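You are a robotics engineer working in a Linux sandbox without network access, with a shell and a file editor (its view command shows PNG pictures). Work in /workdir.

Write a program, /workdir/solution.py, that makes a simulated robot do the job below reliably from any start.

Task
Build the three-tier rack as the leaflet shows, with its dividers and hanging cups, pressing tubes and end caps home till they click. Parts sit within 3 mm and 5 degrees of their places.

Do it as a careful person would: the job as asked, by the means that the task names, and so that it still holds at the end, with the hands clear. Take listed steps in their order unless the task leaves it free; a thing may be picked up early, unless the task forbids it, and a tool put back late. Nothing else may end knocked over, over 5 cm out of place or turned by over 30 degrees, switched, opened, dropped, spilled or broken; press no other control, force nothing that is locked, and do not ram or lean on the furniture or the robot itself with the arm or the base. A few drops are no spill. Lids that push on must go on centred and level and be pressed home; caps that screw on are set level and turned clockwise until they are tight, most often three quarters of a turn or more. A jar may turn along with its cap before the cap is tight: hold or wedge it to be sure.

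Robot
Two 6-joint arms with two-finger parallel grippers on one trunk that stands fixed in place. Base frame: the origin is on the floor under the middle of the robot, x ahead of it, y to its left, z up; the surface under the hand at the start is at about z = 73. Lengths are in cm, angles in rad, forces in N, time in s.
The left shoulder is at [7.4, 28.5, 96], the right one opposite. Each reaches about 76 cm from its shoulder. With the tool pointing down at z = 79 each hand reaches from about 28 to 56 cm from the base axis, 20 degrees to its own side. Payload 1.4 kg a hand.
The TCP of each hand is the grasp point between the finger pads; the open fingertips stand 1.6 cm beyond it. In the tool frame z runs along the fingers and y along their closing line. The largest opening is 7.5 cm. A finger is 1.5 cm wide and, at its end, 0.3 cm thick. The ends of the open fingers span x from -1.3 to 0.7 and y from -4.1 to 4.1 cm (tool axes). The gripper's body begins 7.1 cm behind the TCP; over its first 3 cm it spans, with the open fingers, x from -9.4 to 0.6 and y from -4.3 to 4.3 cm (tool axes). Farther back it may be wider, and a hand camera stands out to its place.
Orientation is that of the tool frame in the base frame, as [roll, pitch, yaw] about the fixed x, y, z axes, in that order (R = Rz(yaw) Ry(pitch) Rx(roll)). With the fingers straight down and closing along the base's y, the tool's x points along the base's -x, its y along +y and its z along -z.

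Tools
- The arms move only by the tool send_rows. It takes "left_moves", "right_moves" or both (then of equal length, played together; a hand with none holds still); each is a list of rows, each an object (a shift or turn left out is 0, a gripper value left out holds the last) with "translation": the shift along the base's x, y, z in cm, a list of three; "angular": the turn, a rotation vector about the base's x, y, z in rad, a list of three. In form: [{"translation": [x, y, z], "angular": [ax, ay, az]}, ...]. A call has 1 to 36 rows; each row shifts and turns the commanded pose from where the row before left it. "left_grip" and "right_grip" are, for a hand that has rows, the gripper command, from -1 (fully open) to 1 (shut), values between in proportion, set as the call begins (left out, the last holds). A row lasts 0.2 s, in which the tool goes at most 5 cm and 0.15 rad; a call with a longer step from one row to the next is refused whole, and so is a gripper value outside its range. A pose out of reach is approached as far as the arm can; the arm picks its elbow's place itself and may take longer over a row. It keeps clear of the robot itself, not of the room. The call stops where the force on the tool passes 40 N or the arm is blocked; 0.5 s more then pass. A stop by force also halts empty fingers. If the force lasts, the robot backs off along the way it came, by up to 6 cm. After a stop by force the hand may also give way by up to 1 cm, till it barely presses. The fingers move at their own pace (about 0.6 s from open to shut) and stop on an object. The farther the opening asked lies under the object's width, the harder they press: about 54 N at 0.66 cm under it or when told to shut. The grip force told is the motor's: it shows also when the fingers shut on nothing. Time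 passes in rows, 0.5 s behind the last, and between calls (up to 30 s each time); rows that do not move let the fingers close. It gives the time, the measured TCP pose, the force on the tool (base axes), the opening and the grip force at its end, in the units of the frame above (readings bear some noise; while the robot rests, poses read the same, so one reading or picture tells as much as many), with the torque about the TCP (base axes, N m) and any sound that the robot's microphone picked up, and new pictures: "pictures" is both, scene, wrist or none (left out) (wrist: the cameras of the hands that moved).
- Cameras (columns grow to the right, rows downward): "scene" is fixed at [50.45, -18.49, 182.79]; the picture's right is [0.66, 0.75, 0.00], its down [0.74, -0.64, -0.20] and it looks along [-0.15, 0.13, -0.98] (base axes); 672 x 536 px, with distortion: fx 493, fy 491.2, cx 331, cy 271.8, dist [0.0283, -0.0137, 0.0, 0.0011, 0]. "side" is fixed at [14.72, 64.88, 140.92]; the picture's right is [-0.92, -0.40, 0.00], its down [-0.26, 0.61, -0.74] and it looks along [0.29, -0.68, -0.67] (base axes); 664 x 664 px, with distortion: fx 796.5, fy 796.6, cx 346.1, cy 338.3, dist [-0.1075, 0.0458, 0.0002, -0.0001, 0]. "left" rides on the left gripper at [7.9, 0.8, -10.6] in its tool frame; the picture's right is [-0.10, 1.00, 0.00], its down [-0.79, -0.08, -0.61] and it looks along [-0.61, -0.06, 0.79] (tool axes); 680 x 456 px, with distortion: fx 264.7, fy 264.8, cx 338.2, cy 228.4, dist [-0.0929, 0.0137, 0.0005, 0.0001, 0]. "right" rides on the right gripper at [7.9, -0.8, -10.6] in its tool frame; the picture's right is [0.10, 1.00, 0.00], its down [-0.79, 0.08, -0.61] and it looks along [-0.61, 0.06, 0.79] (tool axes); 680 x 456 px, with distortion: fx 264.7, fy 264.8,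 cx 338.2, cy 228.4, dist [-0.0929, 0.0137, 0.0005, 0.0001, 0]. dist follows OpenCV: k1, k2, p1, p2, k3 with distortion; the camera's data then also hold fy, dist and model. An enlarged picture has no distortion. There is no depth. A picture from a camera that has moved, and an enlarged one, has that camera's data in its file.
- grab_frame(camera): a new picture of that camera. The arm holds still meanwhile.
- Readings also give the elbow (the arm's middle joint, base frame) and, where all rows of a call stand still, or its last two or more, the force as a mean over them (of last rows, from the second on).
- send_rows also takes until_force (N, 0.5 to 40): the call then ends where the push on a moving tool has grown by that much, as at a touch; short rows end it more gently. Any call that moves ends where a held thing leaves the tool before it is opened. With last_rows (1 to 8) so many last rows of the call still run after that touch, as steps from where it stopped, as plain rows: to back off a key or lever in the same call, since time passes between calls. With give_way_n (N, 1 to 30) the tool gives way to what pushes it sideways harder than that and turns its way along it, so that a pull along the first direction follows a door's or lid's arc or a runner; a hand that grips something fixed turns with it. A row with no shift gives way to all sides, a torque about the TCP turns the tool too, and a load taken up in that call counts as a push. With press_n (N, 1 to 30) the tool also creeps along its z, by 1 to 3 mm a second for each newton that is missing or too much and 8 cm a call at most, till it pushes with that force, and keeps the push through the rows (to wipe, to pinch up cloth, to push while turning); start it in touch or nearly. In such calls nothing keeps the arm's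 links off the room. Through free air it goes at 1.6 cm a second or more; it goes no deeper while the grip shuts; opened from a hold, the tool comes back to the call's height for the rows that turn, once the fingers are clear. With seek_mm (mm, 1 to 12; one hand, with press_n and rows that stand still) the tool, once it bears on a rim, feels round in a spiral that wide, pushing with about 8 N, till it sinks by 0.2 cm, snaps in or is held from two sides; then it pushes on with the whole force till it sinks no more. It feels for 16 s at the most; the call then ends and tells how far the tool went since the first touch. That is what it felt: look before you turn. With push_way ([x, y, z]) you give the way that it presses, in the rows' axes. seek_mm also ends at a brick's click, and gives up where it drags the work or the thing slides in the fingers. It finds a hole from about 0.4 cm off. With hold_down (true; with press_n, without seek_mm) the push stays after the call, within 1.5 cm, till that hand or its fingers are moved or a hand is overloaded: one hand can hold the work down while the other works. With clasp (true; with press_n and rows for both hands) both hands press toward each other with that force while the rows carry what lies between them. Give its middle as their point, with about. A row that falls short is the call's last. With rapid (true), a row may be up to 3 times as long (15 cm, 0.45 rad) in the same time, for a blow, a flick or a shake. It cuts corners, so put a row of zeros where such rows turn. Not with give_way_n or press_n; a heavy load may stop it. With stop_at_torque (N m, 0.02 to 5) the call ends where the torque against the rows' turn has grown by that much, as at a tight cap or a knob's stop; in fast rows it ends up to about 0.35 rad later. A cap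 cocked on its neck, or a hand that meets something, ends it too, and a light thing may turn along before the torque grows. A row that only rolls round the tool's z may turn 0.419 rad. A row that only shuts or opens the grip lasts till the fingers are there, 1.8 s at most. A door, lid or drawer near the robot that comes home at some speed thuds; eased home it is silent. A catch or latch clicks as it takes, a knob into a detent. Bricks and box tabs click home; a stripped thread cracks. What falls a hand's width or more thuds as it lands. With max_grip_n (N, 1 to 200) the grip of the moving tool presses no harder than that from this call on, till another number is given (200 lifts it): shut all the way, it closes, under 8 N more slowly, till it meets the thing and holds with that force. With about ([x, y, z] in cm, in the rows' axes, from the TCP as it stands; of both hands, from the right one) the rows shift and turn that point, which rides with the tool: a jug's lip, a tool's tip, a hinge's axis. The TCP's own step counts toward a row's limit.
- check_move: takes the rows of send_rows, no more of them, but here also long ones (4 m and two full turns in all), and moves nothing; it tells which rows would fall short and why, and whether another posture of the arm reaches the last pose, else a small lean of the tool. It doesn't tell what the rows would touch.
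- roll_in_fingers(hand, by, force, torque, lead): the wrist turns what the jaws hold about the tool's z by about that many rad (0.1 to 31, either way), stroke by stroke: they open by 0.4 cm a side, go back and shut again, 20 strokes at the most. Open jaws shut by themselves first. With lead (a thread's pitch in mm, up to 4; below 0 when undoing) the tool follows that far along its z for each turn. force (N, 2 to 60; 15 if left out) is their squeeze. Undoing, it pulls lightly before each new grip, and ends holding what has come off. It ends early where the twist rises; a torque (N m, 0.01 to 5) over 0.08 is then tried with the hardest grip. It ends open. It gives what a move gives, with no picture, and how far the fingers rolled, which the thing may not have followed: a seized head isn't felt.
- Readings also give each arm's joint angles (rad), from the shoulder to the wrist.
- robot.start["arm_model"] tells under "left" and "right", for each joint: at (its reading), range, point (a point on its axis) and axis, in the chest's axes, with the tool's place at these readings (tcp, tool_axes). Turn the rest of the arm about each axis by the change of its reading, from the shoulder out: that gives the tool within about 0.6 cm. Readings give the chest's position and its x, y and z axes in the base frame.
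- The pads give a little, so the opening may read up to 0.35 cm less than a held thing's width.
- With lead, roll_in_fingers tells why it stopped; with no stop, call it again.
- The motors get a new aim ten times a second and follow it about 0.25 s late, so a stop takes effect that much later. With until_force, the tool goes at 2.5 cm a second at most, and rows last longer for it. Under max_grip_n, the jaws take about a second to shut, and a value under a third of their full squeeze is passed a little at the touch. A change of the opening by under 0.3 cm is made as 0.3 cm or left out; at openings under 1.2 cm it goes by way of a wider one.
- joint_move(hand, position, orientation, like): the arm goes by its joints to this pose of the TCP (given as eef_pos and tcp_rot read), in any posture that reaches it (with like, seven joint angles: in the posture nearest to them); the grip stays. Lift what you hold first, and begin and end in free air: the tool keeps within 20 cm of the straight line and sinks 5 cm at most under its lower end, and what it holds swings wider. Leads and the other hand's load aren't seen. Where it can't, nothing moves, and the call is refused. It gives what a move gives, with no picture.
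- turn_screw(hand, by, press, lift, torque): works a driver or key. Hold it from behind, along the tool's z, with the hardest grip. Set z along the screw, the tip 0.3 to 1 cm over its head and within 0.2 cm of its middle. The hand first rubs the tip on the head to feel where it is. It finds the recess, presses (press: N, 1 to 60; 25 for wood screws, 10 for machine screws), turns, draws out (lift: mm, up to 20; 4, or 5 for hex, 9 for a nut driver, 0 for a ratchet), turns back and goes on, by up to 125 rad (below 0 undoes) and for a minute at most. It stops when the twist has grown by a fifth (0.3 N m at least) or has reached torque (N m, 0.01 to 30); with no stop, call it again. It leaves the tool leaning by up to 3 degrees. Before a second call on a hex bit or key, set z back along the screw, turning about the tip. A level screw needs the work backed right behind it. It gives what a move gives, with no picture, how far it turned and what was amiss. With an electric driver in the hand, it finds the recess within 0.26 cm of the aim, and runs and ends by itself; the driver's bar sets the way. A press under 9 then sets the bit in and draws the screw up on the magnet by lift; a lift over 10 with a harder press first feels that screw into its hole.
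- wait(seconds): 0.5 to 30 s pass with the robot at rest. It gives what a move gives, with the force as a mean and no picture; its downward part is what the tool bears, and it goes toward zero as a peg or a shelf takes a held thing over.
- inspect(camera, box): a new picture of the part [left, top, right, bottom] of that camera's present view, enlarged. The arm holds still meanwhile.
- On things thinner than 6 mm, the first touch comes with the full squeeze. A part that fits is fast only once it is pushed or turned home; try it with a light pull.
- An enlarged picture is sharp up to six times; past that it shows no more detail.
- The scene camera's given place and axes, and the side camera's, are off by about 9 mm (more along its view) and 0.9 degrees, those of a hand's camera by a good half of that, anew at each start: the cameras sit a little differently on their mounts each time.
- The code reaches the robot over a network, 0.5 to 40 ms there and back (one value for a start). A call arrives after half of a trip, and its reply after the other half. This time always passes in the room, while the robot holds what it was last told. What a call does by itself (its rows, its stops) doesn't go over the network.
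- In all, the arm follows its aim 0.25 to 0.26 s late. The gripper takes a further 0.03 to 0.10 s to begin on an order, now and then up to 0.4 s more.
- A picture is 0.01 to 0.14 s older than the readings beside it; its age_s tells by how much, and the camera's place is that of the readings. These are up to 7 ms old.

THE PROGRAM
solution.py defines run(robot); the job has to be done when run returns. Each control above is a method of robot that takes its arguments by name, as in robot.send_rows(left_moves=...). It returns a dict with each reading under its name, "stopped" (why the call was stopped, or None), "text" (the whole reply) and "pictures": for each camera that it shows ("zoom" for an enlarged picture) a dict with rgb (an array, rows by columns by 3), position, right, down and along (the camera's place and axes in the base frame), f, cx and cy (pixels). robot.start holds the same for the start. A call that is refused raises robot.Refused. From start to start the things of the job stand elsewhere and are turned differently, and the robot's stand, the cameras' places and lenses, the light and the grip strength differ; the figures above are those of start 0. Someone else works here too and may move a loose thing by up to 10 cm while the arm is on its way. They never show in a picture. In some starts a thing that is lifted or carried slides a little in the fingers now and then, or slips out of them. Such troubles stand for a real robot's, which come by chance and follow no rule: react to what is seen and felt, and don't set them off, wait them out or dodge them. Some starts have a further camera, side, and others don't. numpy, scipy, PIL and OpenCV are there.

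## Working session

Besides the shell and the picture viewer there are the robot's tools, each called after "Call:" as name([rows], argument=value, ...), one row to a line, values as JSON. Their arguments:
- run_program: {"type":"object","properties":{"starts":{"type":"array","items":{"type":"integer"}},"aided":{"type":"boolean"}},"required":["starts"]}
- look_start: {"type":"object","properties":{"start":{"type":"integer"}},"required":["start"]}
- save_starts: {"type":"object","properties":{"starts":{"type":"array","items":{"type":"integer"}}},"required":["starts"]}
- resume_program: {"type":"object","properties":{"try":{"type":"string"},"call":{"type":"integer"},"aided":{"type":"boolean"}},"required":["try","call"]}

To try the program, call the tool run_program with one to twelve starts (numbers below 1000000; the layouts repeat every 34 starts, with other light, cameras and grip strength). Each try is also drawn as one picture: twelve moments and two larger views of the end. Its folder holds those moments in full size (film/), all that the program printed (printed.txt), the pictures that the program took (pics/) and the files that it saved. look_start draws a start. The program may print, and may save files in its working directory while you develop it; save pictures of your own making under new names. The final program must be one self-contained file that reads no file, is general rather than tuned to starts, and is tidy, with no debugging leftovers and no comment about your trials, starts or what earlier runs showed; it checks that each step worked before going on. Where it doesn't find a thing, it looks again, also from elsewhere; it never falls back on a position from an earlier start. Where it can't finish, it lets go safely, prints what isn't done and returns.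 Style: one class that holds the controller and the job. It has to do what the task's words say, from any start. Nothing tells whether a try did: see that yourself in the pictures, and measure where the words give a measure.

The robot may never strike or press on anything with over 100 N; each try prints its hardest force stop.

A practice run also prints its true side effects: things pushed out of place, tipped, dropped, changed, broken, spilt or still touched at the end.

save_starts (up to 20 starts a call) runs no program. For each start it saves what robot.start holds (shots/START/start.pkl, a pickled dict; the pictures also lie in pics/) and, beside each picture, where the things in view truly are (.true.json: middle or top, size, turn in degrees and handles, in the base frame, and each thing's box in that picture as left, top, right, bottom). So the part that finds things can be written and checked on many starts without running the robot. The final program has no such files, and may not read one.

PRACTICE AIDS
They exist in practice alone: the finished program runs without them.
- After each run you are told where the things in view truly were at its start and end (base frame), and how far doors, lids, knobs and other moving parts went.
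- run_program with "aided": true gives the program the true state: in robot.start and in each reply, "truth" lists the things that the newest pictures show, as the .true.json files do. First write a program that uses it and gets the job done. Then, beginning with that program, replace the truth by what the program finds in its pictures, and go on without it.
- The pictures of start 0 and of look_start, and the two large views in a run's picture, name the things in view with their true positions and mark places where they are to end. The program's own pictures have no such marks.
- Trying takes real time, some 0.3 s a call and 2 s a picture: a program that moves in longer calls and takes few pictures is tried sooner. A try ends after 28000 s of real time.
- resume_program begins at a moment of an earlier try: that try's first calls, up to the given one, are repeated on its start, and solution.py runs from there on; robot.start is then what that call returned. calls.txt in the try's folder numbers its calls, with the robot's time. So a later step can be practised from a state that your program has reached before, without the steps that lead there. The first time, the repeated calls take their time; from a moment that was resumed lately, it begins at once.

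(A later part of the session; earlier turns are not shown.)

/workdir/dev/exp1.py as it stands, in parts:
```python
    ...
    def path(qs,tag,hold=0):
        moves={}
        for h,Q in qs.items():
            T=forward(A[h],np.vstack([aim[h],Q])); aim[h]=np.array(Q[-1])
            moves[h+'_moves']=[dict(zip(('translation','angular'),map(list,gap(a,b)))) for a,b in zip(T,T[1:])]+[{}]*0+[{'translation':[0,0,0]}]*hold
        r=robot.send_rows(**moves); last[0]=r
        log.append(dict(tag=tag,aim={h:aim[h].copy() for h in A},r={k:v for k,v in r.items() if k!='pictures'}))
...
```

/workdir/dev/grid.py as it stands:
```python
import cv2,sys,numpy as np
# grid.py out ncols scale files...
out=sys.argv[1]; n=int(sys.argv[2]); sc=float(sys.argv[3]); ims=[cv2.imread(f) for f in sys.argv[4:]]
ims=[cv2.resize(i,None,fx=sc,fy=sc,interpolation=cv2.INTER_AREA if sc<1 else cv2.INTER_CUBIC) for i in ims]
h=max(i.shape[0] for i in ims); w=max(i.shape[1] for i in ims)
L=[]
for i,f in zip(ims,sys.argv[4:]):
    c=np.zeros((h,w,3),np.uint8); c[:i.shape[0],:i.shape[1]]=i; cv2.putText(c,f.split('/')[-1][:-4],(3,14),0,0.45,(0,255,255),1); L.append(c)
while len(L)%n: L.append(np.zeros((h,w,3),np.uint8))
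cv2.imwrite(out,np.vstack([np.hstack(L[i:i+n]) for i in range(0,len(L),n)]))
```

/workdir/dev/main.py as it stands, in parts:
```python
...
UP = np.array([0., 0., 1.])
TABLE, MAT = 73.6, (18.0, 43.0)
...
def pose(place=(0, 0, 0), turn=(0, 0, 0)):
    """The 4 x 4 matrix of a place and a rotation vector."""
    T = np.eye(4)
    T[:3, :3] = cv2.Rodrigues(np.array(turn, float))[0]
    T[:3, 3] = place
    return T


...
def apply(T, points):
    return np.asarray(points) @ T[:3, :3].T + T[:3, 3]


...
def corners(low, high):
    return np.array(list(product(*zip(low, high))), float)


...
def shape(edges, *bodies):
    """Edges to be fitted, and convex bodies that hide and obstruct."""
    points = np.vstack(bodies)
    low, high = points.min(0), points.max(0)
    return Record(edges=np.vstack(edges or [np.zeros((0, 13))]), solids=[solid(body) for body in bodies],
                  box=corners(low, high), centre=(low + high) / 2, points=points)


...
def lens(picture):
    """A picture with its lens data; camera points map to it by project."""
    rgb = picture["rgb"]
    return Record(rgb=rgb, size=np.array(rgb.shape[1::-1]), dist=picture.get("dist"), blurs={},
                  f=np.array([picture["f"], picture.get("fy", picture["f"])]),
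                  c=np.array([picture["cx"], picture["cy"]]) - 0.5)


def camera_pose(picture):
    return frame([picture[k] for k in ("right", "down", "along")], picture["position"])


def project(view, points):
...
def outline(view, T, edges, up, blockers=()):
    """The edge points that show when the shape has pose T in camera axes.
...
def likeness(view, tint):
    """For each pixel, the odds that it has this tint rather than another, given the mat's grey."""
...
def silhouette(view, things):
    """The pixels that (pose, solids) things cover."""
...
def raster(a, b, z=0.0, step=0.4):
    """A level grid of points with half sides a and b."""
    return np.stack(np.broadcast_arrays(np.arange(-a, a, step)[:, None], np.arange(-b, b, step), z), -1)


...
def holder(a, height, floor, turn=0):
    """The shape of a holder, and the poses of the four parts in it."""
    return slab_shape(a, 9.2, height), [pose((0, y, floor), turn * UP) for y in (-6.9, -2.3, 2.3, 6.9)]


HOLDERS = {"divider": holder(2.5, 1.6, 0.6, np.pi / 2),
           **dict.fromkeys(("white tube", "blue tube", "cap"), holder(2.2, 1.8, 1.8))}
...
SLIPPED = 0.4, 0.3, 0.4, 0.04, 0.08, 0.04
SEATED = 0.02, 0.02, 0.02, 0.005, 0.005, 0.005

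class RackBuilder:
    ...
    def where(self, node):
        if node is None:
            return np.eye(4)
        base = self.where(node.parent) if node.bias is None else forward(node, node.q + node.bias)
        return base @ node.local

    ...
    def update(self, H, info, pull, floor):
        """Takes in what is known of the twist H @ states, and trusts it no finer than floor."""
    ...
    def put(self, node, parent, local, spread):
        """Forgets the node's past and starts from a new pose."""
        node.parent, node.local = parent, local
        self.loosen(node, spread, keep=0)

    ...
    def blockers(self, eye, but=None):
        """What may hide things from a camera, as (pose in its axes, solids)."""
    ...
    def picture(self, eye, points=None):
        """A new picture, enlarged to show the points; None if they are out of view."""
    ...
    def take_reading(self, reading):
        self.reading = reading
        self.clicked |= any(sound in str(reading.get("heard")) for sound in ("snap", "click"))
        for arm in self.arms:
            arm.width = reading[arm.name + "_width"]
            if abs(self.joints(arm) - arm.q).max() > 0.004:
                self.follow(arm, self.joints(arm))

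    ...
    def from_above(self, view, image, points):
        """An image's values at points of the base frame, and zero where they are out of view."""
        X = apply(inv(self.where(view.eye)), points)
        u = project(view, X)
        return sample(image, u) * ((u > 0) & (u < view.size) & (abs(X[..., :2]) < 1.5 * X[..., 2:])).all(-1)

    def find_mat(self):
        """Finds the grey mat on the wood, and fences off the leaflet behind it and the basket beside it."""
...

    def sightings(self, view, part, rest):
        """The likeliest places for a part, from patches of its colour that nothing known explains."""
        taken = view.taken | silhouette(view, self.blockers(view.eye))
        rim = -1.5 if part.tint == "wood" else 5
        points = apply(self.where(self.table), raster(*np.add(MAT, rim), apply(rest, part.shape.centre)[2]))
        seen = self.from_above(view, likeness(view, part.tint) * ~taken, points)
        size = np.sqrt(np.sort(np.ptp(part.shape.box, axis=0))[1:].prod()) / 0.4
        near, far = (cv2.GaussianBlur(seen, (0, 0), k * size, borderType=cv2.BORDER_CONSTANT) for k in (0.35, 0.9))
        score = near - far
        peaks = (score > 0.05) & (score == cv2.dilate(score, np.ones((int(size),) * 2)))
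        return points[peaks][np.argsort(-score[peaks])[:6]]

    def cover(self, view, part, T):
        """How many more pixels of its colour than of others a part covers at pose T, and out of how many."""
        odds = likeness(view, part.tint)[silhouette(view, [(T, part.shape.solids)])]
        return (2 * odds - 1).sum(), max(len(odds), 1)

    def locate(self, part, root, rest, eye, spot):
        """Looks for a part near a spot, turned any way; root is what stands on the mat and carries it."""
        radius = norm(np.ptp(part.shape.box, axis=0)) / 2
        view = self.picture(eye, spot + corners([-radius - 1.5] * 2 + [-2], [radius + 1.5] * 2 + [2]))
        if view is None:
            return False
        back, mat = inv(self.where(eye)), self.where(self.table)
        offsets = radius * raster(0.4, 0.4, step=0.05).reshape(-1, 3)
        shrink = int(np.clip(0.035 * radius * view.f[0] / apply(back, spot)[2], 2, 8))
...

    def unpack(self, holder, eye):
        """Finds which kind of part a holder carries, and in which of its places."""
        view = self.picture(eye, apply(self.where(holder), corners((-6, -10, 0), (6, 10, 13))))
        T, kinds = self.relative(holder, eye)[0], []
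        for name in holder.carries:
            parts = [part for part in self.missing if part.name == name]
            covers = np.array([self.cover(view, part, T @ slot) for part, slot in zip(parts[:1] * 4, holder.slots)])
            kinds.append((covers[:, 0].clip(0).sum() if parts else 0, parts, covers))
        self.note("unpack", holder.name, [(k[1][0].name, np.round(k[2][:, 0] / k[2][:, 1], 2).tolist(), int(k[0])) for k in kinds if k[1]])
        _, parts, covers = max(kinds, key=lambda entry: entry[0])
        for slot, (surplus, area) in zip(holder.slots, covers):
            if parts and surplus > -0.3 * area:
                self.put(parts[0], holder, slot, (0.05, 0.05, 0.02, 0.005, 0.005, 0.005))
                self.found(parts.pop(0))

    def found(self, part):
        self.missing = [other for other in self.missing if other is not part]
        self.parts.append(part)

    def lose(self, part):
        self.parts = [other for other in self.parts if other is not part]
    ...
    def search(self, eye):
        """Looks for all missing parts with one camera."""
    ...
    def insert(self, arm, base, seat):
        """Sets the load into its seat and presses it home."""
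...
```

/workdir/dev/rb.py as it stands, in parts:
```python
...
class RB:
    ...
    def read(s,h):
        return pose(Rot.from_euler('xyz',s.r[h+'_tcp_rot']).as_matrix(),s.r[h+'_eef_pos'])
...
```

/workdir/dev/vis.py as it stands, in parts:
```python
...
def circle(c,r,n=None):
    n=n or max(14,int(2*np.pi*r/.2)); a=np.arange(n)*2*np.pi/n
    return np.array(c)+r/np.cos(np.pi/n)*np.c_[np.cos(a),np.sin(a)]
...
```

Call:
run_program(starts=[0,1,2,3,4,5,6,7,8,9,10,11])

```text
start 0: the program ran to its end; ended at 12 s after 20 calls; force stops 0; side effects: none; picture: runs/017_start0/film.png
truly, at the start (base frame, cm): cream rack tray middle [40.4, -12.4, 75.4], turned -42.0 degrees; green rack tray middle [24.6, 18.8, 75.4], turned 71.0 degrees; pink rack tray middle [27.0, -38.8, 75.4], turned 88.0 degrees; yellow tray divider middle [40.5, 29.9, 76.2], turned -90.0 degrees; yellow tray divider middle [40.5, 25.3, 76.2], turned -90.0 degrees; yellow tray divider middle [40.5, 20.7, 76.2], turned -90.0 degrees; yellow tray divider middle [40.5, 16.1, 76.2], turned -90.0 degrees; purple hanging cup middle [23.9, -1.9, 76.0], turned -170.0 degrees; purple hanging cup middle [18.7, -14.0, 76.0], turned -1.0 degrees; long white tube middle [51.0, 29.9, 80.2], turned -90.0 degrees; long white tube middle [51.0, 25.3, 80.2], turned -90.0 degrees; long white tube middle [51.0, 20.7, 80.2], turned -90.0 degrees; long white tube middle [51.0, 16.1, 80.2], turned -90.0 degrees; short blue tube middle [51.0, -28.1, 79.0], turned -90.0 degrees; short blue tube middle [51.0, -32.7, 79.0], turned -90.0 degrees; short blue tube middle [51.0, -37.3, 79.0], turned -90.0 degrees
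truly, at the end (base frame, cm): cream rack tray middle [40.4, -12.4, 75.4], turned -42.0 degrees; green rack tray middle [24.6, 18.8, 75.4], turned 71.0 degrees; pink rack tray middle [27.0, -38.8, 75.4], turned 88.0 degrees; yellow tray divider middle [40.5, 29.9, 76.2], turned -90.0 degrees; yellow tray divider middle [40.5, 25.3, 76.2], turned -90.0 degrees; yellow tray divider middle [40.5, 20.7, 76.2], turned -90.0 degrees; yellow tray divider middle [40.5, 16.1, 76.2], turned -90.0 degrees; purple hanging cup middle [23.9, -1.9, 76.0], turned -170.0 degrees; purple hanging cup middle [18.7, -14.0, 76.0], turned -1.0 degrees; long white tube middle [51.0, 29.9, 80.2], turned -90.0 degrees; long white tube middle [51.0, 25.3, 80.2], turned -90.0 degrees; long white tube middle [51.0, 20.7, 80.2], turned -90.0 degrees; long white tube middle [51.0, 16.1, 80.2], turned -90.0 degrees; short blue tube middle [51.0, -28.1, 79.0], turned -90.0 degrees; short blue tube middle [51.0, -32.7, 79.0], turned -90.0 degrees; short blue tube middle [51.0, -37.3, 79.0], turned -90.0 degrees

start 1: the program ran to its end; ended at 12 s after 18 calls; force stops 0; side effects: none; picture: runs/017_start1/film.png
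truly, at the start (base frame, cm): cream rack tray middle [46.5, 3.0, 75.4], turned 78.0 degrees; green rack tray middle [26.5, 28.0, 75.4], turned -90.0 degrees; pink rack tray middle [27.8, -25.1, 75.4], turned -66.0 degrees; yellow tray divider middle [40.5, 34.9, 76.2], turned -90.0 degrees; yellow tray divider middle [40.5, 30.3, 76.2], turned -90.0 degrees; yellow tray divider middle [40.5, 25.7, 76.2], turned -90.0 degrees; yellow tray divider middle [40.5, 21.1, 76.2], turned -90.0 degrees; purple hanging cup middle [26.3, 11.5, 76.0], turned -85.0 degrees; purple hanging cup middle [29.8, -0.3, 76.0], turned 84.0 degrees; long white tube middle [51.0, 34.9, 80.2], turned -90.0 degrees; long white tube middle [51.0, 30.3, 80.2], turned -90.0 degrees; long white tube middle [51.0, 25.7, 80.2], turned -90.0 degrees; long white tube middle [51.0, 21.1, 80.2], turned -90.0 degrees; short blue tube middle [51.0, -23.1, 79.0], turned -90.0 degrees; short blue tube middle [51.0, -27.7, 79.0], turned -90.0 degrees; short blue tube middle [51.0, -32.3, 79.0], turned -90.0 degrees
truly, at the end (base frame, cm): cream rack tray middle [46.5, 3.0, 75.4], turned 78.0 degrees; green rack tray middle [26.5, 28.0, 75.4], turned -90.0 degrees; pink rack tray middle [27.8, -25.1, 75.4], turned -66.0 degrees; yellow tray divider middle [40.5, 34.9, 76.2], turned -90.0 degrees; yellow tray divider middle [40.5, 30.3, 76.2], turned -90.0 degrees; yellow tray divider middle [40.5, 25.7, 76.2], turned -90.0 degrees; yellow tray divider middle [40.5, 21.1, 76.2], turned -90.0 degrees; purple hanging cup middle [26.3, 11.5, 76.0], turned -85.0 degrees; purple hanging cup middle [29.8, -0.3, 76.0], turned 84.0 degrees; long white tube middle [51.0, 34.9, 80.2], turned -90.0 degrees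; long white tube middle [51.0, 30.3, 80.2], turned -90.0 degrees; long white tube middle [51.0, 25.7, 80.2], turned -90.0 degrees; long white tube middle [51.0, 21.1, 80.2], turned -90.0 degrees; short blue tube middle [51.0, -23.1, 79.0], turned -90.0 degrees; short blue tube middle [51.0, -27.7, 79.0], turned -90.0 degrees; short blue tube middle [51.0, -32.3, 79.0], turned -90.0 degrees

start 2: the program ran to its end; ended at 8 s after 17 calls; force stops 0; side effects: none; picture: runs/017_start2/film.png
truly, at the start (base frame, cm): cream rack tray middle [54.3, -17.0, 75.4], turned 75.0 degrees; green rack tray middle [41.5, 18.0, 75.4], turned -90.0 degrees; pink rack tray middle [41.5, -40.0, 75.4], turned -90.0 degrees; yellow tray divider middle [55.5, 24.9, 76.2], turned -90.0 degrees; yellow tray divider middle [55.5, 20.3, 76.2], turned -90.0 degrees; yellow tray divider middle [55.5, 15.7, 76.2], turned -90.0 degrees; yellow tray divider middle [55.5, 11.1, 76.2], turned -90.0 degrees; purple hanging cup middle [36.8, -14.0, 76.0], turned -76.0 degrees; purple hanging cup middle [35.7, -24.7, 76.0], turned 119.0 degrees; long white tube middle [66.0, 24.9, 80.2], turned -90.0 degrees; long white tube middle [66.0, 20.3, 80.2], turned -90.0 degrees; long white tube middle [66.0, 15.7, 80.2], turned -90.0 degrees; long white tube middle [66.0, 11.1, 80.2], turned -90.0 degrees; short blue tube middle [66.0, -33.1, 79.0], turned -90.0 degrees; short blue tube middle [66.0, -37.7, 79.0], turned -90.0 degrees; short blue tube middle [66.0, -42.3, 79.0], turned -90.0 degrees
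truly, at the end (base frame, cm): cream rack tray middle [54.3, -17.0, 75.4], turned 75.0 degrees; green rack tray middle [41.5, 18.0, 75.4], turned -90.0 degrees; pink rack tray middle [41.5, -40.0, 75.4], turned -90.0 degrees; yellow tray divider middle [55.5, 24.9, 76.2], turned -90.0 degrees; yellow tray divider middle [55.5, 20.3, 76.2], turned -90.0 degrees; yellow tray divider middle [55.5, 15.7, 76.2], turned -90.0 degrees; yellow tray divider middle [55.5, 11.1, 76.2], turned -90.0 degrees; purple hanging cup middle [36.8, -14.0, 76.0], turned -76.0 degrees; purple hanging cup middle [35.7, -24.7, 76.0], turned 119.0 degrees; long white tube middle [66.0, 24.9, 80.2], turned -90.0 degrees; long white tube middle [66.0, 20.3, 80.2], turned -90.0 degrees; long white tube middle [66.0, 15.7, 80.2], turned -90.0 degrees; long white tube middle [66.0, 11.1, 80.2], turned -90.0 degrees; short blue tube middle [66.0, -33.1, 79.0], turned -90.0 degrees; short blue tube middle [66.0, -37.7, 79.0], turned -90.0 degrees; short blue tube middle [66.0, -42.3, 79.0], turned -90.0 degrees

start 3: the program ran to its end; ended at 8 s after 19 calls; force stops 0; side effects: none; picture: runs/017_start3/film.png
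truly, at the start (base frame, cm): cream rack tray middle [46.3, 12.9, 75.4], turned 123.0 degrees; green rack tray middle [36.5, 37.3, 75.4], turned -89.0 degrees; pink rack tray middle [37.1, -20.7, 75.4], turned -89.0 degrees; yellow tray divider middle [50.5, 44.4, 76.2], turned -89.0 degrees; yellow tray divider middle [50.5, 39.8, 76.2], turned -89.0 degrees; yellow tray divider middle [50.5, 35.2, 76.2], turned -89.0 degrees; yellow tray divider middle [50.6, 30.6, 76.2], turned -89.0 degrees; purple hanging cup middle [31.0, 17.8, 76.0], turned 77.0 degrees; purple hanging cup middle [33.2, -5.9, 76.0], turned 93.0 degrees; long white tube middle [60.9, 44.5, 80.2], turned -89.0 degrees; long white tube middle [61.0, 39.9, 80.2], turned -89.0 degrees; long white tube middle [61.0, 35.3, 80.2], turned -89.0 degrees; long white tube middle [61.1, 30.7, 80.2], turned -89.0 degrees; short blue tube middle [61.5, -13.5, 79.0], turned -89.0 degrees; short blue tube middle [61.6, -18.1, 79.0], turned -89.0 degrees; short blue tube middle [61.6, -22.7, 79.0], turned -89.0 degrees
truly, at the end (base frame, cm): cream rack tray middle [46.3, 12.9, 75.4], turned 123.0 degrees; green rack tray middle [36.5, 37.3, 75.4], turned -89.0 degrees; pink rack tray middle [37.1, -20.7, 75.4], turned -89.0 degrees; yellow tray divider middle [50.5, 44.4, 76.2], turned -89.0 degrees; yellow tray divider middle [50.5, 39.8, 76.2], turned -89.0 degrees; yellow tray divider middle [50.5, 35.2, 76.2], turned -89.0 degrees; yellow tray divider middle [50.6, 30.6, 76.2], turned -89.0 degrees; purple hanging cup middle [31.0, 17.8, 76.0], turned 77.0 degrees; purple hanging cup middle [33.2, -5.9, 76.0], turned 93.0 degrees; long white tube middle [60.9, 44.5, 80.2], turned -89.0 degrees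; long white tube middle [61.0, 39.9, 80.2], turned -89.0 degrees; long white tube middle [61.0, 35.3, 80.2], turned -89.0 degrees; long white tube middle [61.1, 30.7, 80.2], turned -89.0 degrees; short blue tube middle [61.5, -13.5, 79.0], turned -89.0 degrees; short blue tube middle [61.6, -18.1, 79.0], turned -89.0 degrees; short blue tube middle [61.6, -22.7, 79.0], turned -89.0 degrees

start 4: the program ran to its end; ended at 9 s after 20 calls; force stops 0; side effects: none; picture: runs/017_start4/film.png
truly, at the start (base frame, cm): cream rack tray middle [42.9, 1.6, 75.4], turned -157.0 degrees; green rack tray middle [26.5, 23.0, 75.4], turned -90.0 degrees; pink rack tray middle [28.0, -36.6, 75.4], turned 77.0 degrees; yellow tray divider middle [40.5, 29.9, 76.2], turned -90.0 degrees; yellow tray divider middle [40.5, 25.3, 76.2], turned -90.0 degrees; yellow tray divider middle [40.5, 20.7, 76.2], turned -90.0 degrees; yellow tray divider middle [40.5, 16.1, 76.2], turned -90.0 degrees; purple hanging cup middle [23.6, 3.5, 76.0], turned 170.0 degrees; purple hanging cup middle [50.9, -16.0, 76.0], turned -21.0 degrees; long white tube middle [51.0, 29.9, 80.2], turned -90.0 degrees; long white tube middle [51.0, 25.3, 80.2], turned -90.0 degrees; long white tube middle [51.0, 20.7, 80.2], turned -90.0 degrees; long white tube middle [51.0, 16.1, 80.2], turned -90.0 degrees; short blue tube middle [51.0, -28.1, 79.0], turned -90.0 degrees; short blue tube middle [51.0, -32.7, 79.0], turned -90.0 degrees; short blue tube middle [51.0, -37.3, 79.0], turned -90.0 degrees
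truly, at the end (base frame, cm): cream rack tray middle [42.9, 1.6, 75.4], turned -157.0 degrees; green rack tray middle [26.5, 23.0, 75.4], turned -90.0 degrees; pink rack tray middle [28.0, -36.6, 75.4], turned 77.0 degrees; yellow tray divider middle [40.5, 29.9, 76.2], turned -90.0 degrees; yellow tray divider middle [40.5, 25.3, 76.2], turned -90.0 degrees; yellow tray divider middle [40.5, 20.7, 76.2], turned -90.0 degrees; yellow tray divider middle [40.5, 16.1, 76.2], turned -90.0 degrees; purple hanging cup middle [23.6, 3.5, 76.0], turned 170.0 degrees; purple hanging cup middle [50.9, -16.0, 76.0], turned -21.0 degrees; long white tube middle [51.0, 29.9, 80.2], turned -90.0 degrees; long white tube middle [51.0, 25.3, 80.2], turned -90.0 degrees; long white tube middle [51.0, 20.7, 80.2], turned -90.0 degrees; long white tube middle [51.0, 16.1, 80.2], turned -90.0 degrees; short blue tube middle [51.0, -28.1, 79.0], turned -90.0 degrees; short blue tube middle [51.0, -32.7, 79.0], turned -90.0 degrees; short blue tube middle [51.0, -37.3, 79.0], turned -90.0 degrees

start 5: the program ran to its end; ended at 8 s after 15 calls; force stops 0; side effects: none; picture: runs/017_start5/film.png
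truly, at the start (base frame, cm): cream rack tray middle [49.5, 2.6, 75.4], turned 101.0 degrees; green rack tray middle [32.9, 31.7, 75.4], turned 90.0 degrees; pink rack tray middle [36.5, -30.0, 75.4], turned -90.0 degrees; yellow tray divider middle [50.5, 34.9, 76.2], turned -90.0 degrees; yellow tray divider middle [50.5, 30.3, 76.2], turned -90.0 degrees; yellow tray divider middle [50.5, 25.7, 76.2], turned -90.0 degrees; yellow tray divider middle [50.5, 21.1, 76.2], turned -90.0 degrees; purple hanging cup middle [36.2, 14.6, 76.0], turned 64.0 degrees; purple hanging cup middle [28.5, -4.2, 76.0], turned 82.0 degrees; long white tube middle [61.0, 34.9, 80.2], turned -90.0 degrees; long white tube middle [61.0, 30.3, 80.2], turned -90.0 degrees; long white tube middle [61.0, 25.7, 80.2], turned -90.0 degrees; long white tube middle [61.0, 21.1, 80.2], turned -90.0 degrees; short blue tube middle [61.0, -23.1, 79.0], turned -90.0 degrees; short blue tube middle [61.0, -27.7, 79.0], turned -90.0 degrees; short blue tube middle [61.0, -32.3, 79.0], turned -90.0 degrees
truly, at the end (base frame, cm): cream rack tray middle [49.5, 2.6, 75.4], turned 101.0 degrees; green rack tray middle [32.9, 31.7, 75.4], turned 90.0 degrees; pink rack tray middle [36.5, -30.0, 75.4], turned -90.0 degrees; yellow tray divider middle [50.5, 34.9, 76.2], turned -90.0 degrees; yellow tray divider middle [50.5, 30.3, 76.2], turned -90.0 degrees; yellow tray divider middle [50.5, 25.7, 76.2], turned -90.0 degrees; yellow tray divider middle [50.5, 21.1, 76.2], turned -90.0 degrees; purple hanging cup middle [36.2, 14.6, 76.0], turned 64.0 degrees; purple hanging cup middle [28.5, -4.2, 76.0], turned 82.0 degrees; long white tube middle [61.0, 34.9, 80.2], turned -90.0 degrees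; long white tube middle [61.0, 30.3, 80.2], turned -90.0 degrees; long white tube middle [61.0, 25.7, 80.2], turned -90.0 degrees; long white tube middle [61.0, 21.1, 80.2], turned -90.0 degrees; short blue tube middle [61.0, -23.1, 79.0], turned -90.0 degrees; short blue tube middle [61.0, -27.7, 79.0], turned -90.0 degrees; short blue tube middle [61.0, -32.3, 79.0], turned -90.0 degrees

start 6: the program ran to its end; ended at 9 s after 18 calls; force stops 0; side effects: none; picture: runs/017_start6/film.png
truly, at the start (base frame, cm): cream rack tray middle [43.6, 4.1, 75.4], turned 20.0 degrees; green rack tray middle [26.5, 28.0, 75.4], turned -90.0 degrees; pink rack tray middle [26.5, -30.0, 75.4], turned -90.0 degrees; yellow tray divider middle [40.5, 34.9, 76.2], turned -90.0 degrees; yellow tray divider middle [40.5, 30.3, 76.2], turned -90.0 degrees; yellow tray divider middle [40.5, 25.7, 76.2], turned -90.0 degrees; yellow tray divider middle [40.5, 21.1, 76.2], turned -90.0 degrees; purple hanging cup middle [24.3, 2.6, 76.0], turned -143.0 degrees; purple hanging cup middle [30.5, -13.0, 76.0], turned -71.0 degrees; long white tube middle [51.0, 34.9, 80.2], turned -90.0 degrees; long white tube middle [51.0, 30.3, 80.2], turned -90.0 degrees; long white tube middle [51.0, 25.7, 80.2], turned -90.0 degrees; long white tube middle [51.0, 21.1, 80.2], turned -90.0 degrees; short blue tube middle [51.0, -23.1, 79.0], turned -90.0 degrees; short blue tube middle [51.0, -27.7, 79.0], turned -90.0 degrees; short blue tube middle [51.0, -32.3, 79.0], turned -90.0 degrees
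truly, at the end (base frame, cm): cream rack tray middle [43.6, 4.1, 75.4], turned 20.0 degrees; green rack tray middle [26.5, 28.0, 75.4], turned -90.0 degrees; pink rack tray middle [26.5, -30.0, 75.4], turned -90.0 degrees; yellow tray divider middle [40.5, 34.9, 76.2], turned -90.0 degrees; yellow tray divider middle [40.5, 30.3, 76.2], turned -90.0 degrees; yellow tray divider middle [40.5, 25.7, 76.2], turned -90.0 degrees; yellow tray divider middle [40.5, 21.1, 76.2], turned -90.0 degrees; purple hanging cup middle [24.3, 2.6, 76.0], turned -143.0 degrees; purple hanging cup middle [30.5, -13.0, 76.0], turned -71.0 degrees; long white tube middle [51.0, 34.9, 80.2], turned -90.0 degrees; long white tube middle [51.0, 30.3, 80.2], turned -90.0 degrees; long white tube middle [51.0, 25.7, 80.2], turned -90.0 degrees; long white tube middle [51.0, 21.1, 80.2], turned -90.0 degrees; short blue tube middle [51.0, -23.1, 79.0], turned -90.0 degrees; short blue tube middle [51.0, -27.7, 79.0], turned -90.0 degrees; short blue tube middle [51.0, -32.3, 79.0], turned -90.0 degrees

start 7: the program ran to its end; ended at 8 s after 19 calls; force stops 0; side effects: none; picture: runs/017_start7/film.png
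truly, at the start (base frame, cm): cream rack tray middle [50.8, 0.0, 75.4], turned -98.0 degrees; green rack tray middle [32.0, 28.4, 75.4], turned -90.0 degrees; pink rack tray middle [31.7, -36.8, 75.4], turned -78.0 degrees; yellow tray divider middle [46.0, 35.2, 76.2], turned -90.0 degrees; yellow tray divider middle [46.0, 30.6, 76.2], turned -90.0 degrees; yellow tray divider middle [46.0, 26.0, 76.2], turned -90.0 degrees; yellow tray divider middle [45.9, 21.4, 76.2], turned -90.0 degrees; purple hanging cup middle [25.9, 4.1, 76.0], turned -170.0 degrees; purple hanging cup middle [28.3, -11.1, 76.0], turned 112.0 degrees; long white tube middle [56.5, 35.1, 80.2], turned -90.0 degrees; long white tube middle [56.5, 30.5, 80.2], turned -90.0 degrees; long white tube middle [56.5, 25.9, 80.2], turned -90.0 degrees; long white tube middle [56.4, 21.3, 80.2], turned -90.0 degrees; short blue tube middle [56.1, -22.9, 79.0], turned -90.0 degrees; short blue tube middle [56.1, -27.5, 79.0], turned -90.0 degrees; short blue tube middle [56.1, -32.1, 79.0], turned -90.0 degrees
truly, at the end (base frame, cm): cream rack tray middle [50.8, 0.0, 75.4], turned -98.0 degrees; green rack tray middle [32.0, 28.4, 75.4], turned -90.0 degrees; pink rack tray middle [31.7, -36.8, 75.4], turned -78.0 degrees; yellow tray divider middle [46.0, 35.2, 76.2], turned -90.0 degrees; yellow tray divider middle [46.0, 30.6, 76.2], turned -90.0 degrees; yellow tray divider middle [46.0, 26.0, 76.2], turned -90.0 degrees; yellow tray divider middle [45.9, 21.4, 76.2], turned -90.0 degrees; purple hanging cup middle [25.9, 4.1, 76.0], turned -170.0 degrees; purple hanging cup middle [28.3, -11.1, 76.0], turned 112.0 degrees; long white tube middle [56.5, 35.1, 80.2], turned -90.0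 degrees; long white tube middle [56.5, 30.5, 80.2], turned -90.0 degrees; long white tube middle [56.5, 25.9, 80.2], turned -90.0 degrees; long white tube middle [56.4, 21.3, 80.2], turned -90.0 degrees; short blue tube middle [56.1, -22.9, 79.0], turned -90.0 degrees; short blue tube middle [56.1, -27.5, 79.0], turned -90.0 degrees; short blue tube middle [56.1, -32.1, 79.0], turned -90.0 degrees

start 8: the program ran to its end; ended at 9 s after 17 calls; force stops 0; side effects: none; picture: runs/017_start8/film.png
truly, at the start (base frame, cm): cream rack tray middle [44.9, 4.9, 75.4], turned -90.0 degrees; green rack tray middle [30.1, 36.4, 75.4], turned 76.0 degrees; pink rack tray middle [30.3, -29.3, 75.4], turned 85.0 degrees; yellow tray divider middle [45.4, 40.8, 76.2], turned -90.0 degrees; yellow tray divider middle [45.4, 36.2, 76.2], turned -90.0 degrees; yellow tray divider middle [45.4, 31.6, 76.2], turned -90.0 degrees; yellow tray divider middle [45.4, 27.0, 76.2], turned -90.0 degrees; purple hanging cup middle [31.9, 13.8, 76.0], turned 75.0 degrees; purple hanging cup middle [25.3, -2.3, 76.0], turned -15.0 degrees; long white tube middle [55.9, 40.8, 80.2], turned -90.0 degrees; long white tube middle [55.9, 36.2, 80.2], turned -90.0 degrees; long white tube middle [55.9, 31.6, 80.2], turned -90.0 degrees; long white tube middle [55.9, 27.0, 80.2], turned -90.0 degrees; short blue tube middle [55.9, -17.2, 79.0], turned -90.0 degrees; short blue tube middle [55.9, -21.8, 79.0], turned -90.0 degrees; short blue tube middle [55.9, -26.4, 79.0], turned -90.0 degrees
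truly, at the end (base frame, cm): cream rack tray middle [44.9, 4.9, 75.4], turned -90.0 degrees; green rack tray middle [30.1, 36.4, 75.4], turned 76.0 degrees; pink rack tray middle [30.3, -29.3, 75.4], turned 85.0 degrees; yellow tray divider middle [45.4, 40.8, 76.2], turned -90.0 degrees; yellow tray divider middle [45.4, 36.2, 76.2], turned -90.0 degrees; yellow tray divider middle [45.4, 31.6, 76.2], turned -90.0 degrees; yellow tray divider middle [45.4, 27.0, 76.2], turned -90.0 degrees; purple hanging cup middle [31.9, 13.8, 76.0], turned 75.0 degrees; purple hanging cup middle [25.3, -2.3, 76.0], turned -15.0 degrees; long white tube middle [55.9, 40.8, 80.2], turned -90.0 degrees; long white tube middle [55.9, 36.2, 80.2], turned -90.0 degrees; long white tube middle [55.9, 31.6, 80.2], turned -90.0 degrees; long white tube middle [55.9, 27.0, 80.2], turned -90.0 degrees; short blue tube middle [55.9, -17.2, 79.0], turned -90.0 degrees; short blue tube middle [55.9, -21.8, 79.0], turned -90.0 degrees; short blue tube middle [55.9, -26.4, 79.0], turned -90.0 degrees

start 9: the program ran to its end; ended at 10 s after 18 calls; force stops 0; side effects: none; picture: runs/017_start9/film.png
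truly, at the start (base frame, cm): cream rack tray middle [51.1, -5.7, 75.4], turned 60.0 degrees; green rack tray middle [31.7, 27.3, 75.4], turned -90.0 degrees; pink rack tray middle [31.7, -30.7, 75.4], turned -90.0 degrees; yellow tray divider middle [45.7, 34.2, 76.2], turned -90.0 degrees; yellow tray divider middle [45.7, 29.6, 76.2], turned -90.0 degrees; yellow tray divider middle [45.7, 25.0, 76.2], turned -90.0 degrees; yellow tray divider middle [45.7, 20.4, 76.2], turned -90.0 degrees; purple hanging cup middle [44.4, 13.2, 76.0], turned 161.0 degrees; purple hanging cup middle [35.9, -1.2, 76.0], turned 25.0 degrees; long white tube middle [56.2, 34.2, 80.2], turned -90.0 degrees; long white tube middle [56.2, 29.6, 80.2], turned -90.0 degrees; long white tube middle [56.2, 25.0, 80.2], turned -90.0 degrees; long white tube middle [56.2, 20.4, 80.2], turned -90.0 degrees; short blue tube middle [56.2, -23.8, 79.0], turned -90.0 degrees; short blue tube middle [56.2, -28.4, 79.0], turned -90.0 degrees; short blue tube middle [56.2, -33.0, 79.0], turned -90.0 degrees
truly, at the end (base frame, cm): cream rack tray middle [51.1, -5.7, 75.4], turned 60.0 degrees; green rack tray middle [31.7, 27.3, 75.4], turned -90.0 degrees; pink rack tray middle [31.7, -30.7, 75.4], turned -90.0 degrees; yellow tray divider middle [45.7, 34.2, 76.2], turned -90.0 degrees; yellow tray divider middle [45.7, 29.6, 76.2], turned -90.0 degrees; yellow tray divider middle [45.7, 25.0, 76.2], turned -90.0 degrees; yellow tray divider middle [45.7, 20.4, 76.2], turned -90.0 degrees; purple hanging cup middle [44.4, 13.2, 76.0], turned 161.0 degrees; purple hanging cup middle [35.9, -1.2, 76.0], turned 25.0 degrees; long white tube middle [56.2, 34.2, 80.2], turned -90.0 degrees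; long white tube middle [56.2, 29.6, 80.2], turned -90.0 degrees; long white tube middle [56.2, 25.0, 80.2], turned -90.0 degrees; long white tube middle [56.2, 20.4, 80.2], turned -90.0 degrees; short blue tube middle [56.2, -23.8, 79.0], turned -90.0 degrees; short blue tube middle [56.2, -28.4, 79.0], turned -90.0 degrees; short blue tube middle [56.2, -33.0, 79.0], turned -90.0 degrees

start 10: the program ran to its end; ended at 9 s after 18 calls; force stops 0; side effects: none; picture: runs/017_start10/film.png
truly, at the start (base frame, cm): cream rack tray middle [51.9, 12.2, 75.4], turned 97.0 degrees; green rack tray middle [32.4, 37.5, 75.4], turned -90.0 degrees; pink rack tray middle [31.3, -26.4, 75.4], turned 80.0 degrees; yellow tray divider middle [46.4, 44.3, 76.2], turned -90.0 degrees; yellow tray divider middle [46.4, 39.7, 76.2], turned -90.0 degrees; yellow tray divider middle [46.4, 35.1, 76.2], turned -90.0 degrees; yellow tray divider middle [46.3, 30.5, 76.2], turned -90.0 degrees; purple hanging cup middle [30.1, 19.3, 76.0], turned 159.0 degrees; purple hanging cup middle [29.3, 10.0, 76.0], turned 123.0 degrees; long white tube middle [56.9, 44.2, 80.2], turned -90.0 degrees; long white tube middle [56.9, 39.6, 80.2], turned -90.0 degrees; long white tube middle [56.9, 35.0, 80.2], turned -90.0 degrees; long white tube middle [56.8, 30.4, 80.2], turned -90.0 degrees; short blue tube middle [56.5, -13.8, 79.0], turned -90.0 degrees; short blue tube middle [56.5, -18.4, 79.0], turned -90.0 degrees; short blue tube middle [56.4, -23.0, 79.0], turned -90.0 degrees
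truly, at the end (base frame, cm): cream rack tray middle [51.9, 12.2, 75.4], turned 97.0 degrees; green rack tray middle [32.4, 37.5, 75.4], turned -90.0 degrees; pink rack tray middle [31.3, -26.4, 75.4], turned 80.0 degrees; yellow tray divider middle [46.4, 44.3, 76.2], turned -90.0 degrees; yellow tray divider middle [46.4, 39.7, 76.2], turned -90.0 degrees; yellow tray divider middle [46.4, 35.1, 76.2], turned -90.0 degrees; yellow tray divider middle [46.3, 30.5, 76.2], turned -90.0 degrees; purple hanging cup middle [30.1, 19.3, 76.0], turned 159.0 degrees; purple hanging cup middle [29.3, 10.0, 76.0], turned 123.0 degrees; long white tube middle [56.9, 44.2, 80.2], turned -90.0 degrees; long white tube middle [56.9, 39.6, 80.2], turned -90.0 degrees; long white tube middle [56.9, 35.0, 80.2], turned -90.0 degrees; long white tube middle [56.8, 30.4, 80.2], turned -90.0 degrees; short blue tube middle [56.5, -13.8, 79.0], turned -90.0 degrees; short blue tube middle [56.5, -18.4, 79.0], turned -90.0 degrees; short blue tube middle [56.4, -23.0, 79.0], turned -90.0 degrees

start 11: the program ran to its end; ended at 10 s after 18 calls; force stops 0; side effects: none; picture: runs/017_start11/film.png
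truly, at the start (base frame, cm): cream rack tray middle [46.3, -1.5, 75.4], turned 78.0 degrees; green rack tray middle [26.5, 28.0, 75.4], turned -90.0 degrees; pink rack tray middle [26.8, -33.6, 75.4], turned -87.0 degrees; yellow tray divider middle [40.5, 34.9, 76.2], turned -90.0 degrees; yellow tray divider middle [40.5, 30.3, 76.2], turned -90.0 degrees; yellow tray divider middle [40.5, 25.7, 76.2], turned -90.0 degrees; yellow tray divider middle [40.5, 21.1, 76.2], turned -90.0 degrees; purple hanging cup middle [33.9, -8.7, 76.0], turned -109.0 degrees; purple hanging cup middle [45.2, -17.2, 76.0], turned 3.0 degrees; long white tube middle [51.0, 34.9, 80.2], turned -90.0 degrees; long white tube middle [51.0, 30.3, 80.2], turned -90.0 degrees; long white tube middle [51.0, 25.7, 80.2], turned -90.0 degrees; long white tube middle [51.0, 21.1, 80.2], turned -90.0 degrees; short blue tube middle [51.0, -23.1, 79.0], turned -90.0 degrees; short blue tube middle [51.0, -27.7, 79.0], turned -90.0 degrees; short blue tube middle [51.0, -32.3, 79.0], turned -90.0 degrees
truly, at the end (base frame, cm): cream rack tray middle [46.3, -1.5, 75.4], turned 78.0 degrees; green rack tray middle [26.5, 28.0, 75.4], turned -90.0 degrees; pink rack tray middle [26.8, -33.6, 75.4], turned -87.0 degrees; yellow tray divider middle [40.5, 34.9, 76.2], turned -90.0 degrees; yellow tray divider middle [40.5, 30.3, 76.2], turned -90.0 degrees; yellow tray divider middle [40.5, 25.7, 76.2], turned -90.0 degrees; yellow tray divider middle [40.5, 21.1, 76.2], turned -90.0 degrees; purple hanging cup middle [33.9, -8.7, 76.0], turned -109.0 degrees; purple hanging cup middle [45.2, -17.2, 76.0], turned 3.0 degrees; long white tube middle [51.0, 34.9, 80.2], turned -90.0 degrees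; long white tube middle [51.0, 30.3, 80.2], turned -90.0 degrees; long white tube middle [51.0, 25.7, 80.2], turned -90.0 degrees; long white tube middle [51.0, 21.1, 80.2], turned -90.0 degrees; short blue tube middle [51.0, -23.1, 79.0], turned -90.0 degrees; short blue tube middle [51.0, -27.7, 79.0], turned -90.0 degrees; short blue tube middle [51.0, -32.3, 79.0], turned -90.0 degrees
```

```bash
cd /workdir && python3 - <<'E'
s=open('dev/src/f_find.py').read()
a=s.index('    def sightings'); 
s=s[:a]+'''    def sightings(self, view, part, rest):
        """The likeliest places for a part, from patches of its colour that nothing known explains."""
        taken = view.taken | silhouette(view, self.blockers(view.eye))
        rim = -1.5 if part.name == "holder" else 4
        mat = self.where(self.table) @ pose((min(-rim / 2, 0), 0, 0))
        points = apply(mat, raster(MAT[0] + min(rim / 2, rim), MAT[1] + 2 * max(rim, rim / 2),
                                   apply(rest, part.shape.centre)[2]))
        seen = self.from_above(view, likeness(view, part.tint) * ~taken, points)
        size = np.sqrt(np.sort(np.ptp(part.shape.box, axis=0))[1:].prod()) / 0.4
        near, far = (cv2.GaussianBlur(seen, (0, 0), k * size, borderType=cv2.BORDER_CONSTANT) for k in (0.35, 0.9))
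        score = near - far
        peaks = (score > 0.05) & (score == cv2.dilate(score, np.ones((int(size),) * 2)))
        return points[peaks][np.argsort(-score[peaks])[:6]]

    def cover(self, view, part, T):
        """How many more pixels of its colour than of others a part covers at pose T, and out of how many."""
        odds = likeness(view, part.tint)[silhouette(view, [(T, part.shape.solids)])]
        return (2 * odds - 1).sum(), max(len(odds), 1)

'''+s[s.index('    def locate'):s.index('    def unpack')]+'''    def unpack(self, holder, eye):
        """Finds which kind of part a holder carries, and in which of its places."""
        view = self.picture(eye, apply(self.where(holder), corners((-6, -10, 0), (6, 10, 13))))
        kinds = []
        for name, (body, slots) in HOLDERS.items():
            parts, scores = [part for part in self.missing if part.name == name], []
            for slot in slots if parts else ():
                self.put(parts[0], holder, slot, IN_HOLDER)
                fit = self.fit(view, parts[0])
                scores.append((fit.quality, np.divide(*self.cover(view, parts[0], fit.T))) if fit else (0, -1))
            if parts:
                self.note("unpack", name, np.round(scores, 2).tolist())
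            scores = np.array([a + b / 2 for a, b in scores])
            kinds.append((np.clip(scores - 0.5, 0, None).sum(), body, slots, parts, scores))
        _, holder.shape, slots, parts, scores = max(kinds, key=lambda entry: entry[0])
        for part, slot in zip(parts, np.array(slots)[np.flatnonzero(scores > 0.5)]):
            self.put(part, holder, slot, IN_HOLDER)
            self.found(part)

'''+s[s.index('    def found'):]
open('dev/src/f_find.py','w').write(s)
s=open('dev/src/e_core.py').read(); s=s.replace('SEATED =','IN_HOLDER = 0.08, 0.08, 0.02, 0.005, 0.005, 0.005\nSEATED ='); open('dev/src/e_core.py','w').write(s)
E
cat > dev/t8.py <<'E'
"""offline survey test on mosaics: t8.py N.. [-v]"""
import sys,pickle,json,time; sys.path.insert(0,'/workdir/dev'); import numpy as np,cv2
import main; from main import *
np.set_printoptions(precision=2,suppress=True,linewidth=190)
V='-v' in sys.argv
class Zoom:
    def __init__(s,n): s.__dict__.update(pickle.load(open(f'/workdir/runs/017_start{n}/mosaic.pkl','rb')))
    def grab_frame(s,camera): return dict(pictures={camera:s.whole})
    def inspect(s,camera,box):
        p=dict(s.whole); v=lens(p); k=v.size[0]/(box[2]-box[0]); f=p['f']*k
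        cx,cy=(p['cx']-box[0])*k,(p['cy']-box[1])*k
        x,y=np.meshgrid((np.arange(v.size[0])+.5-cx)/f,(np.arange(v.size[1])+.5-cy)/f); X=np.stack([x,y,0*x+1],-1)
        u=project(v,X).astype(np.float32); im=cv2.remap(p['rgb'],u[...,0],u[...,1],cv2.INTER_CUBIC)
        for t in s.tiles:
            w=lens(t); u=project(w,X@camera_pose(p)[:3,:3].T@camera_pose(t)[:3,:3]).astype(np.float32); m=((u>=0)&(u<=w.size-1)).all(-1)
            if m.any(): im[m]=cv2.remap(cv2.GaussianBlur(t['rgb'],(0,0),max(.01,.4*(5/k-1))),u[...,0],u[...,1],cv2.INTER_LINEAR)[m]
        p.update(rgb=im,f=f,fy=f,cx=cx,cy=cy,dist=None); s.n+=1; cv2.imwrite('/tmp/z%d.png'%s.n,im[...,::-1]); return dict(pictures={'zoom':p})
class D(RackBuilder):
    def note(s,*a):
        if V: print('   ',F.n,*[np.round(x,2) if isinstance(x,float) else x for x in a])
for n in map(int,[a for a in sys.argv[1:] if a!='-v']):
    t=time.time(); F=Zoom(n); F.n=0; B=D(F); B.take_reading(F.reading); B.find_mat(); B.search(B.scene)
    v=lens(F.whole); im=(255*(v.rgb[...,::-1]/255.)**.7).astype(np.uint8); im=cv2.resize(im,None,fx=2,fy=2); back=inv(B.where(B.scene))
    for p in B.parts+[B.table]:
        T=back@B.where(p); l=outline(v,T,p.shape.edges,UP,[(T,p.shape.solids)])
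        for u in project(v,apply(T,l.points)): cv2.circle(im,tuple(np.round((2*u+.5)*8).astype(int)),3,(0,0,255) if p.parent is B.table else (255,0,0),-1,cv2.LINE_AA,3)
    u=project(v,apply(back@B.where(B.table),corners((-22,-48,0),(20,48,0))))*2; lo=u.min(0).clip(0).astype(int); hi=u.max(0).astype(int); cv2.imwrite('/tmp/s%d.png'%n,im[lo[1]:hi[1],lo[0]:hi[0]])
    th=json.load(open(f'/workdir/shots/{n}/pics/000_scene.true.json'))['things']; cups=[t for t in th if 'cup' in t['name']]; err=[]
    for p in [p for p in B.parts if p.name=='cup']:
        T=B.where(p); c=min(cups,key=lambda t:norm(t['centre'][:2]-T[:2,3])); err.append(int((np.degrees(np.arctan2(T[1,0],T[0,0]))-c['yaw']+180)%360-180))
    print(n,'%.0fs'%(time.time()-t),F.n,'missing',[p.name for p in B.missing],'loose',[p.name for p in B.parts if p.parent is B.table and p.name.split()[-1] in('cap','tube','divider')],'cupyaw',err)
E
cat dev/src/*.py > dev/main.py; python3 dev/t8.py 3 -v
```

```text
    1 locate green tray [38.5 38.1 75.4] 0.88 0.93646926 [np.float64(1.78), np.float64(1.78), np.float64(1.78), np.float64(0.77)]
    2 locate pink tray [ 38.33 -21.15  75.38] 0.86 0.91934174 [np.float64(1.77), np.float64(1.77), np.float64(1.77), np.float64(0.21)]
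    3 locate cream tray [47.15 13.48 75.38] 0.89 0.74398226 [np.float64(1.64), np.float64(1.0), np.float64(1.64), np.float64(0.63)]
    4 locate cup [33.92 -5.47 76.  ] 0.82 0.74677724 [np.float64(1.54), np.float64(1.24), np.float64(1.53), np.float64(0.63)]
    5 locate cup [31.8  18.41 76.  ] 0.87 0.8009293 [np.float64(1.62), np.float64(1.28), np.float64(0.84), np.float64(1.66)]
    6 locate holder [51.35 41.05 74.48] 0.35 0.99387556 [np.float64(1.35), np.float64(0.22), np.float64(0.18), np.float64(1.35)]
    7 locate holder [ 51.37 -15.78  74.48] 0.94 0.73197466 [np.float64(1.66), np.float64(1.66), np.float64(1.66), np.float64(-0.14)]
    8 unpack divider [[0.0, -1.0], [0.0, -1.0], [0.0, -0.99], [0.0, -0.92]]
    8 unpack white tube [[0.05, -0.4], [0.06, -0.36], [0.05, -0.33], [0.01, -0.99]]
    8 unpack blue tube [[0.09, -1.0], [0.12, -1.0], [0.15, -1.0], [0.01, -1.0]]
    8 unpack cap [[0.98, 0.56], [0.91, 0.57], [0.91, 0.58], [0.02, -0.99]]
    9 locate holder [50.77 41.16 74.48] 0.35 0.99450016 [np.float64(1.33), np.float64(0.23), np.float64(0.18), np.float64(1.33)]
    10 locate holder [ 61.45 -20.66  74.48] 0.85 0.499186 [np.float64(1.34), np.float64(1.34), np.float64(0.76), np.float64(0.33)]
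    11 unpack divider [[0.0, -0.94], [0.01, -0.98], [0.0, -0.97], [0.01, -0.97]]
    11 unpack white tube [[0.58, -0.95], [0.57, -0.94], [0.54, -0.91], [0.54, -0.9]]
    11 unpack blue tube [[0.95, 0.11], [0.97, 0.01], [0.97, -0.03], [0.96, 0.18]]
    11 unpack cap [[0.38, -0.97], [0.4, -0.97], [0.5, -0.96], [0.45, -0.95]]
    12 locate holder [50.76 41.21 74.48] 0.35 0.9950107 [np.float64(1.32), np.float64(0.14), np.float64(0.2), np.float64(1.32)]
    13 locate divider [50.39 45.3  73.78] 0.38 -0.42627198 [np.float64(-0.21), np.float64(-0.39), np.float64(-0.04), np.float64(-0.25)]
    14 locate divider [50.21 32.5  73.78] 0.6 -0.7403232 [np.float64(-0.12), np.float64(-0.15), np.float64(-0.2), np.float64(-0.24)]
    15 locate divider [25.01 55.26 73.78] 0.39 -0.6822634 [np.float64(-0.3), np.float64(-0.54), np.float64(-0.57), np.float64(-0.28)]
    16 locate divider [25.75 36.07 73.78] 0.38 -0.98545694 [np.float64(-0.62), np.float64(-0.59), np.float64(-0.62), np.float64(-0.9)]
    17 locate white tube [52.54 -9.07 74.38] 0.36 -0.6200292 [np.float64(-0.34), np.float64(-0.46), np.float64(-0.26), np.float64(-0.35)]
    18 locate white tube [62.62 31.91 74.38] 0.28 -0.5674546 [np.float64(-0.7), np.float64(-0.28), np.float64(-0.75), np.float64(-0.73)]
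    19 locate white tube [62.46 41.51 74.38] 0.25 -0.2406856 [np.float64(-0.18), np.float64(-0.02), np.float64(-0.18), np.float64(0.01)]
    20 locate white tube [62.37 46.31 74.38] 0.26 -0.23912041 [np.float64(-0.04), np.float64(-0.02), np.float64(-0.03), np.float64(0.02)]
    21 locate cap [52.54 -9.07 74.63] 0.87 0.77474743 [np.float64(1.61), np.float64(1.62), np.float64(0.91), np.float64(0.73)]
3 15s 21 missing ['holder', 'holder', 'divider', 'divider', 'divider', 'divider', 'white tube', 'white tube', 'white tube', 'white tube'] loose ['cap'] cupyaw [0, 0]
```

```bash
cd /workdir && python3 dev/grid.py dev/g.png 2 1 /tmp/z6.png /tmp/z18.png /tmp/z21.png /tmp/z10.png
```

```text
(no output)
```

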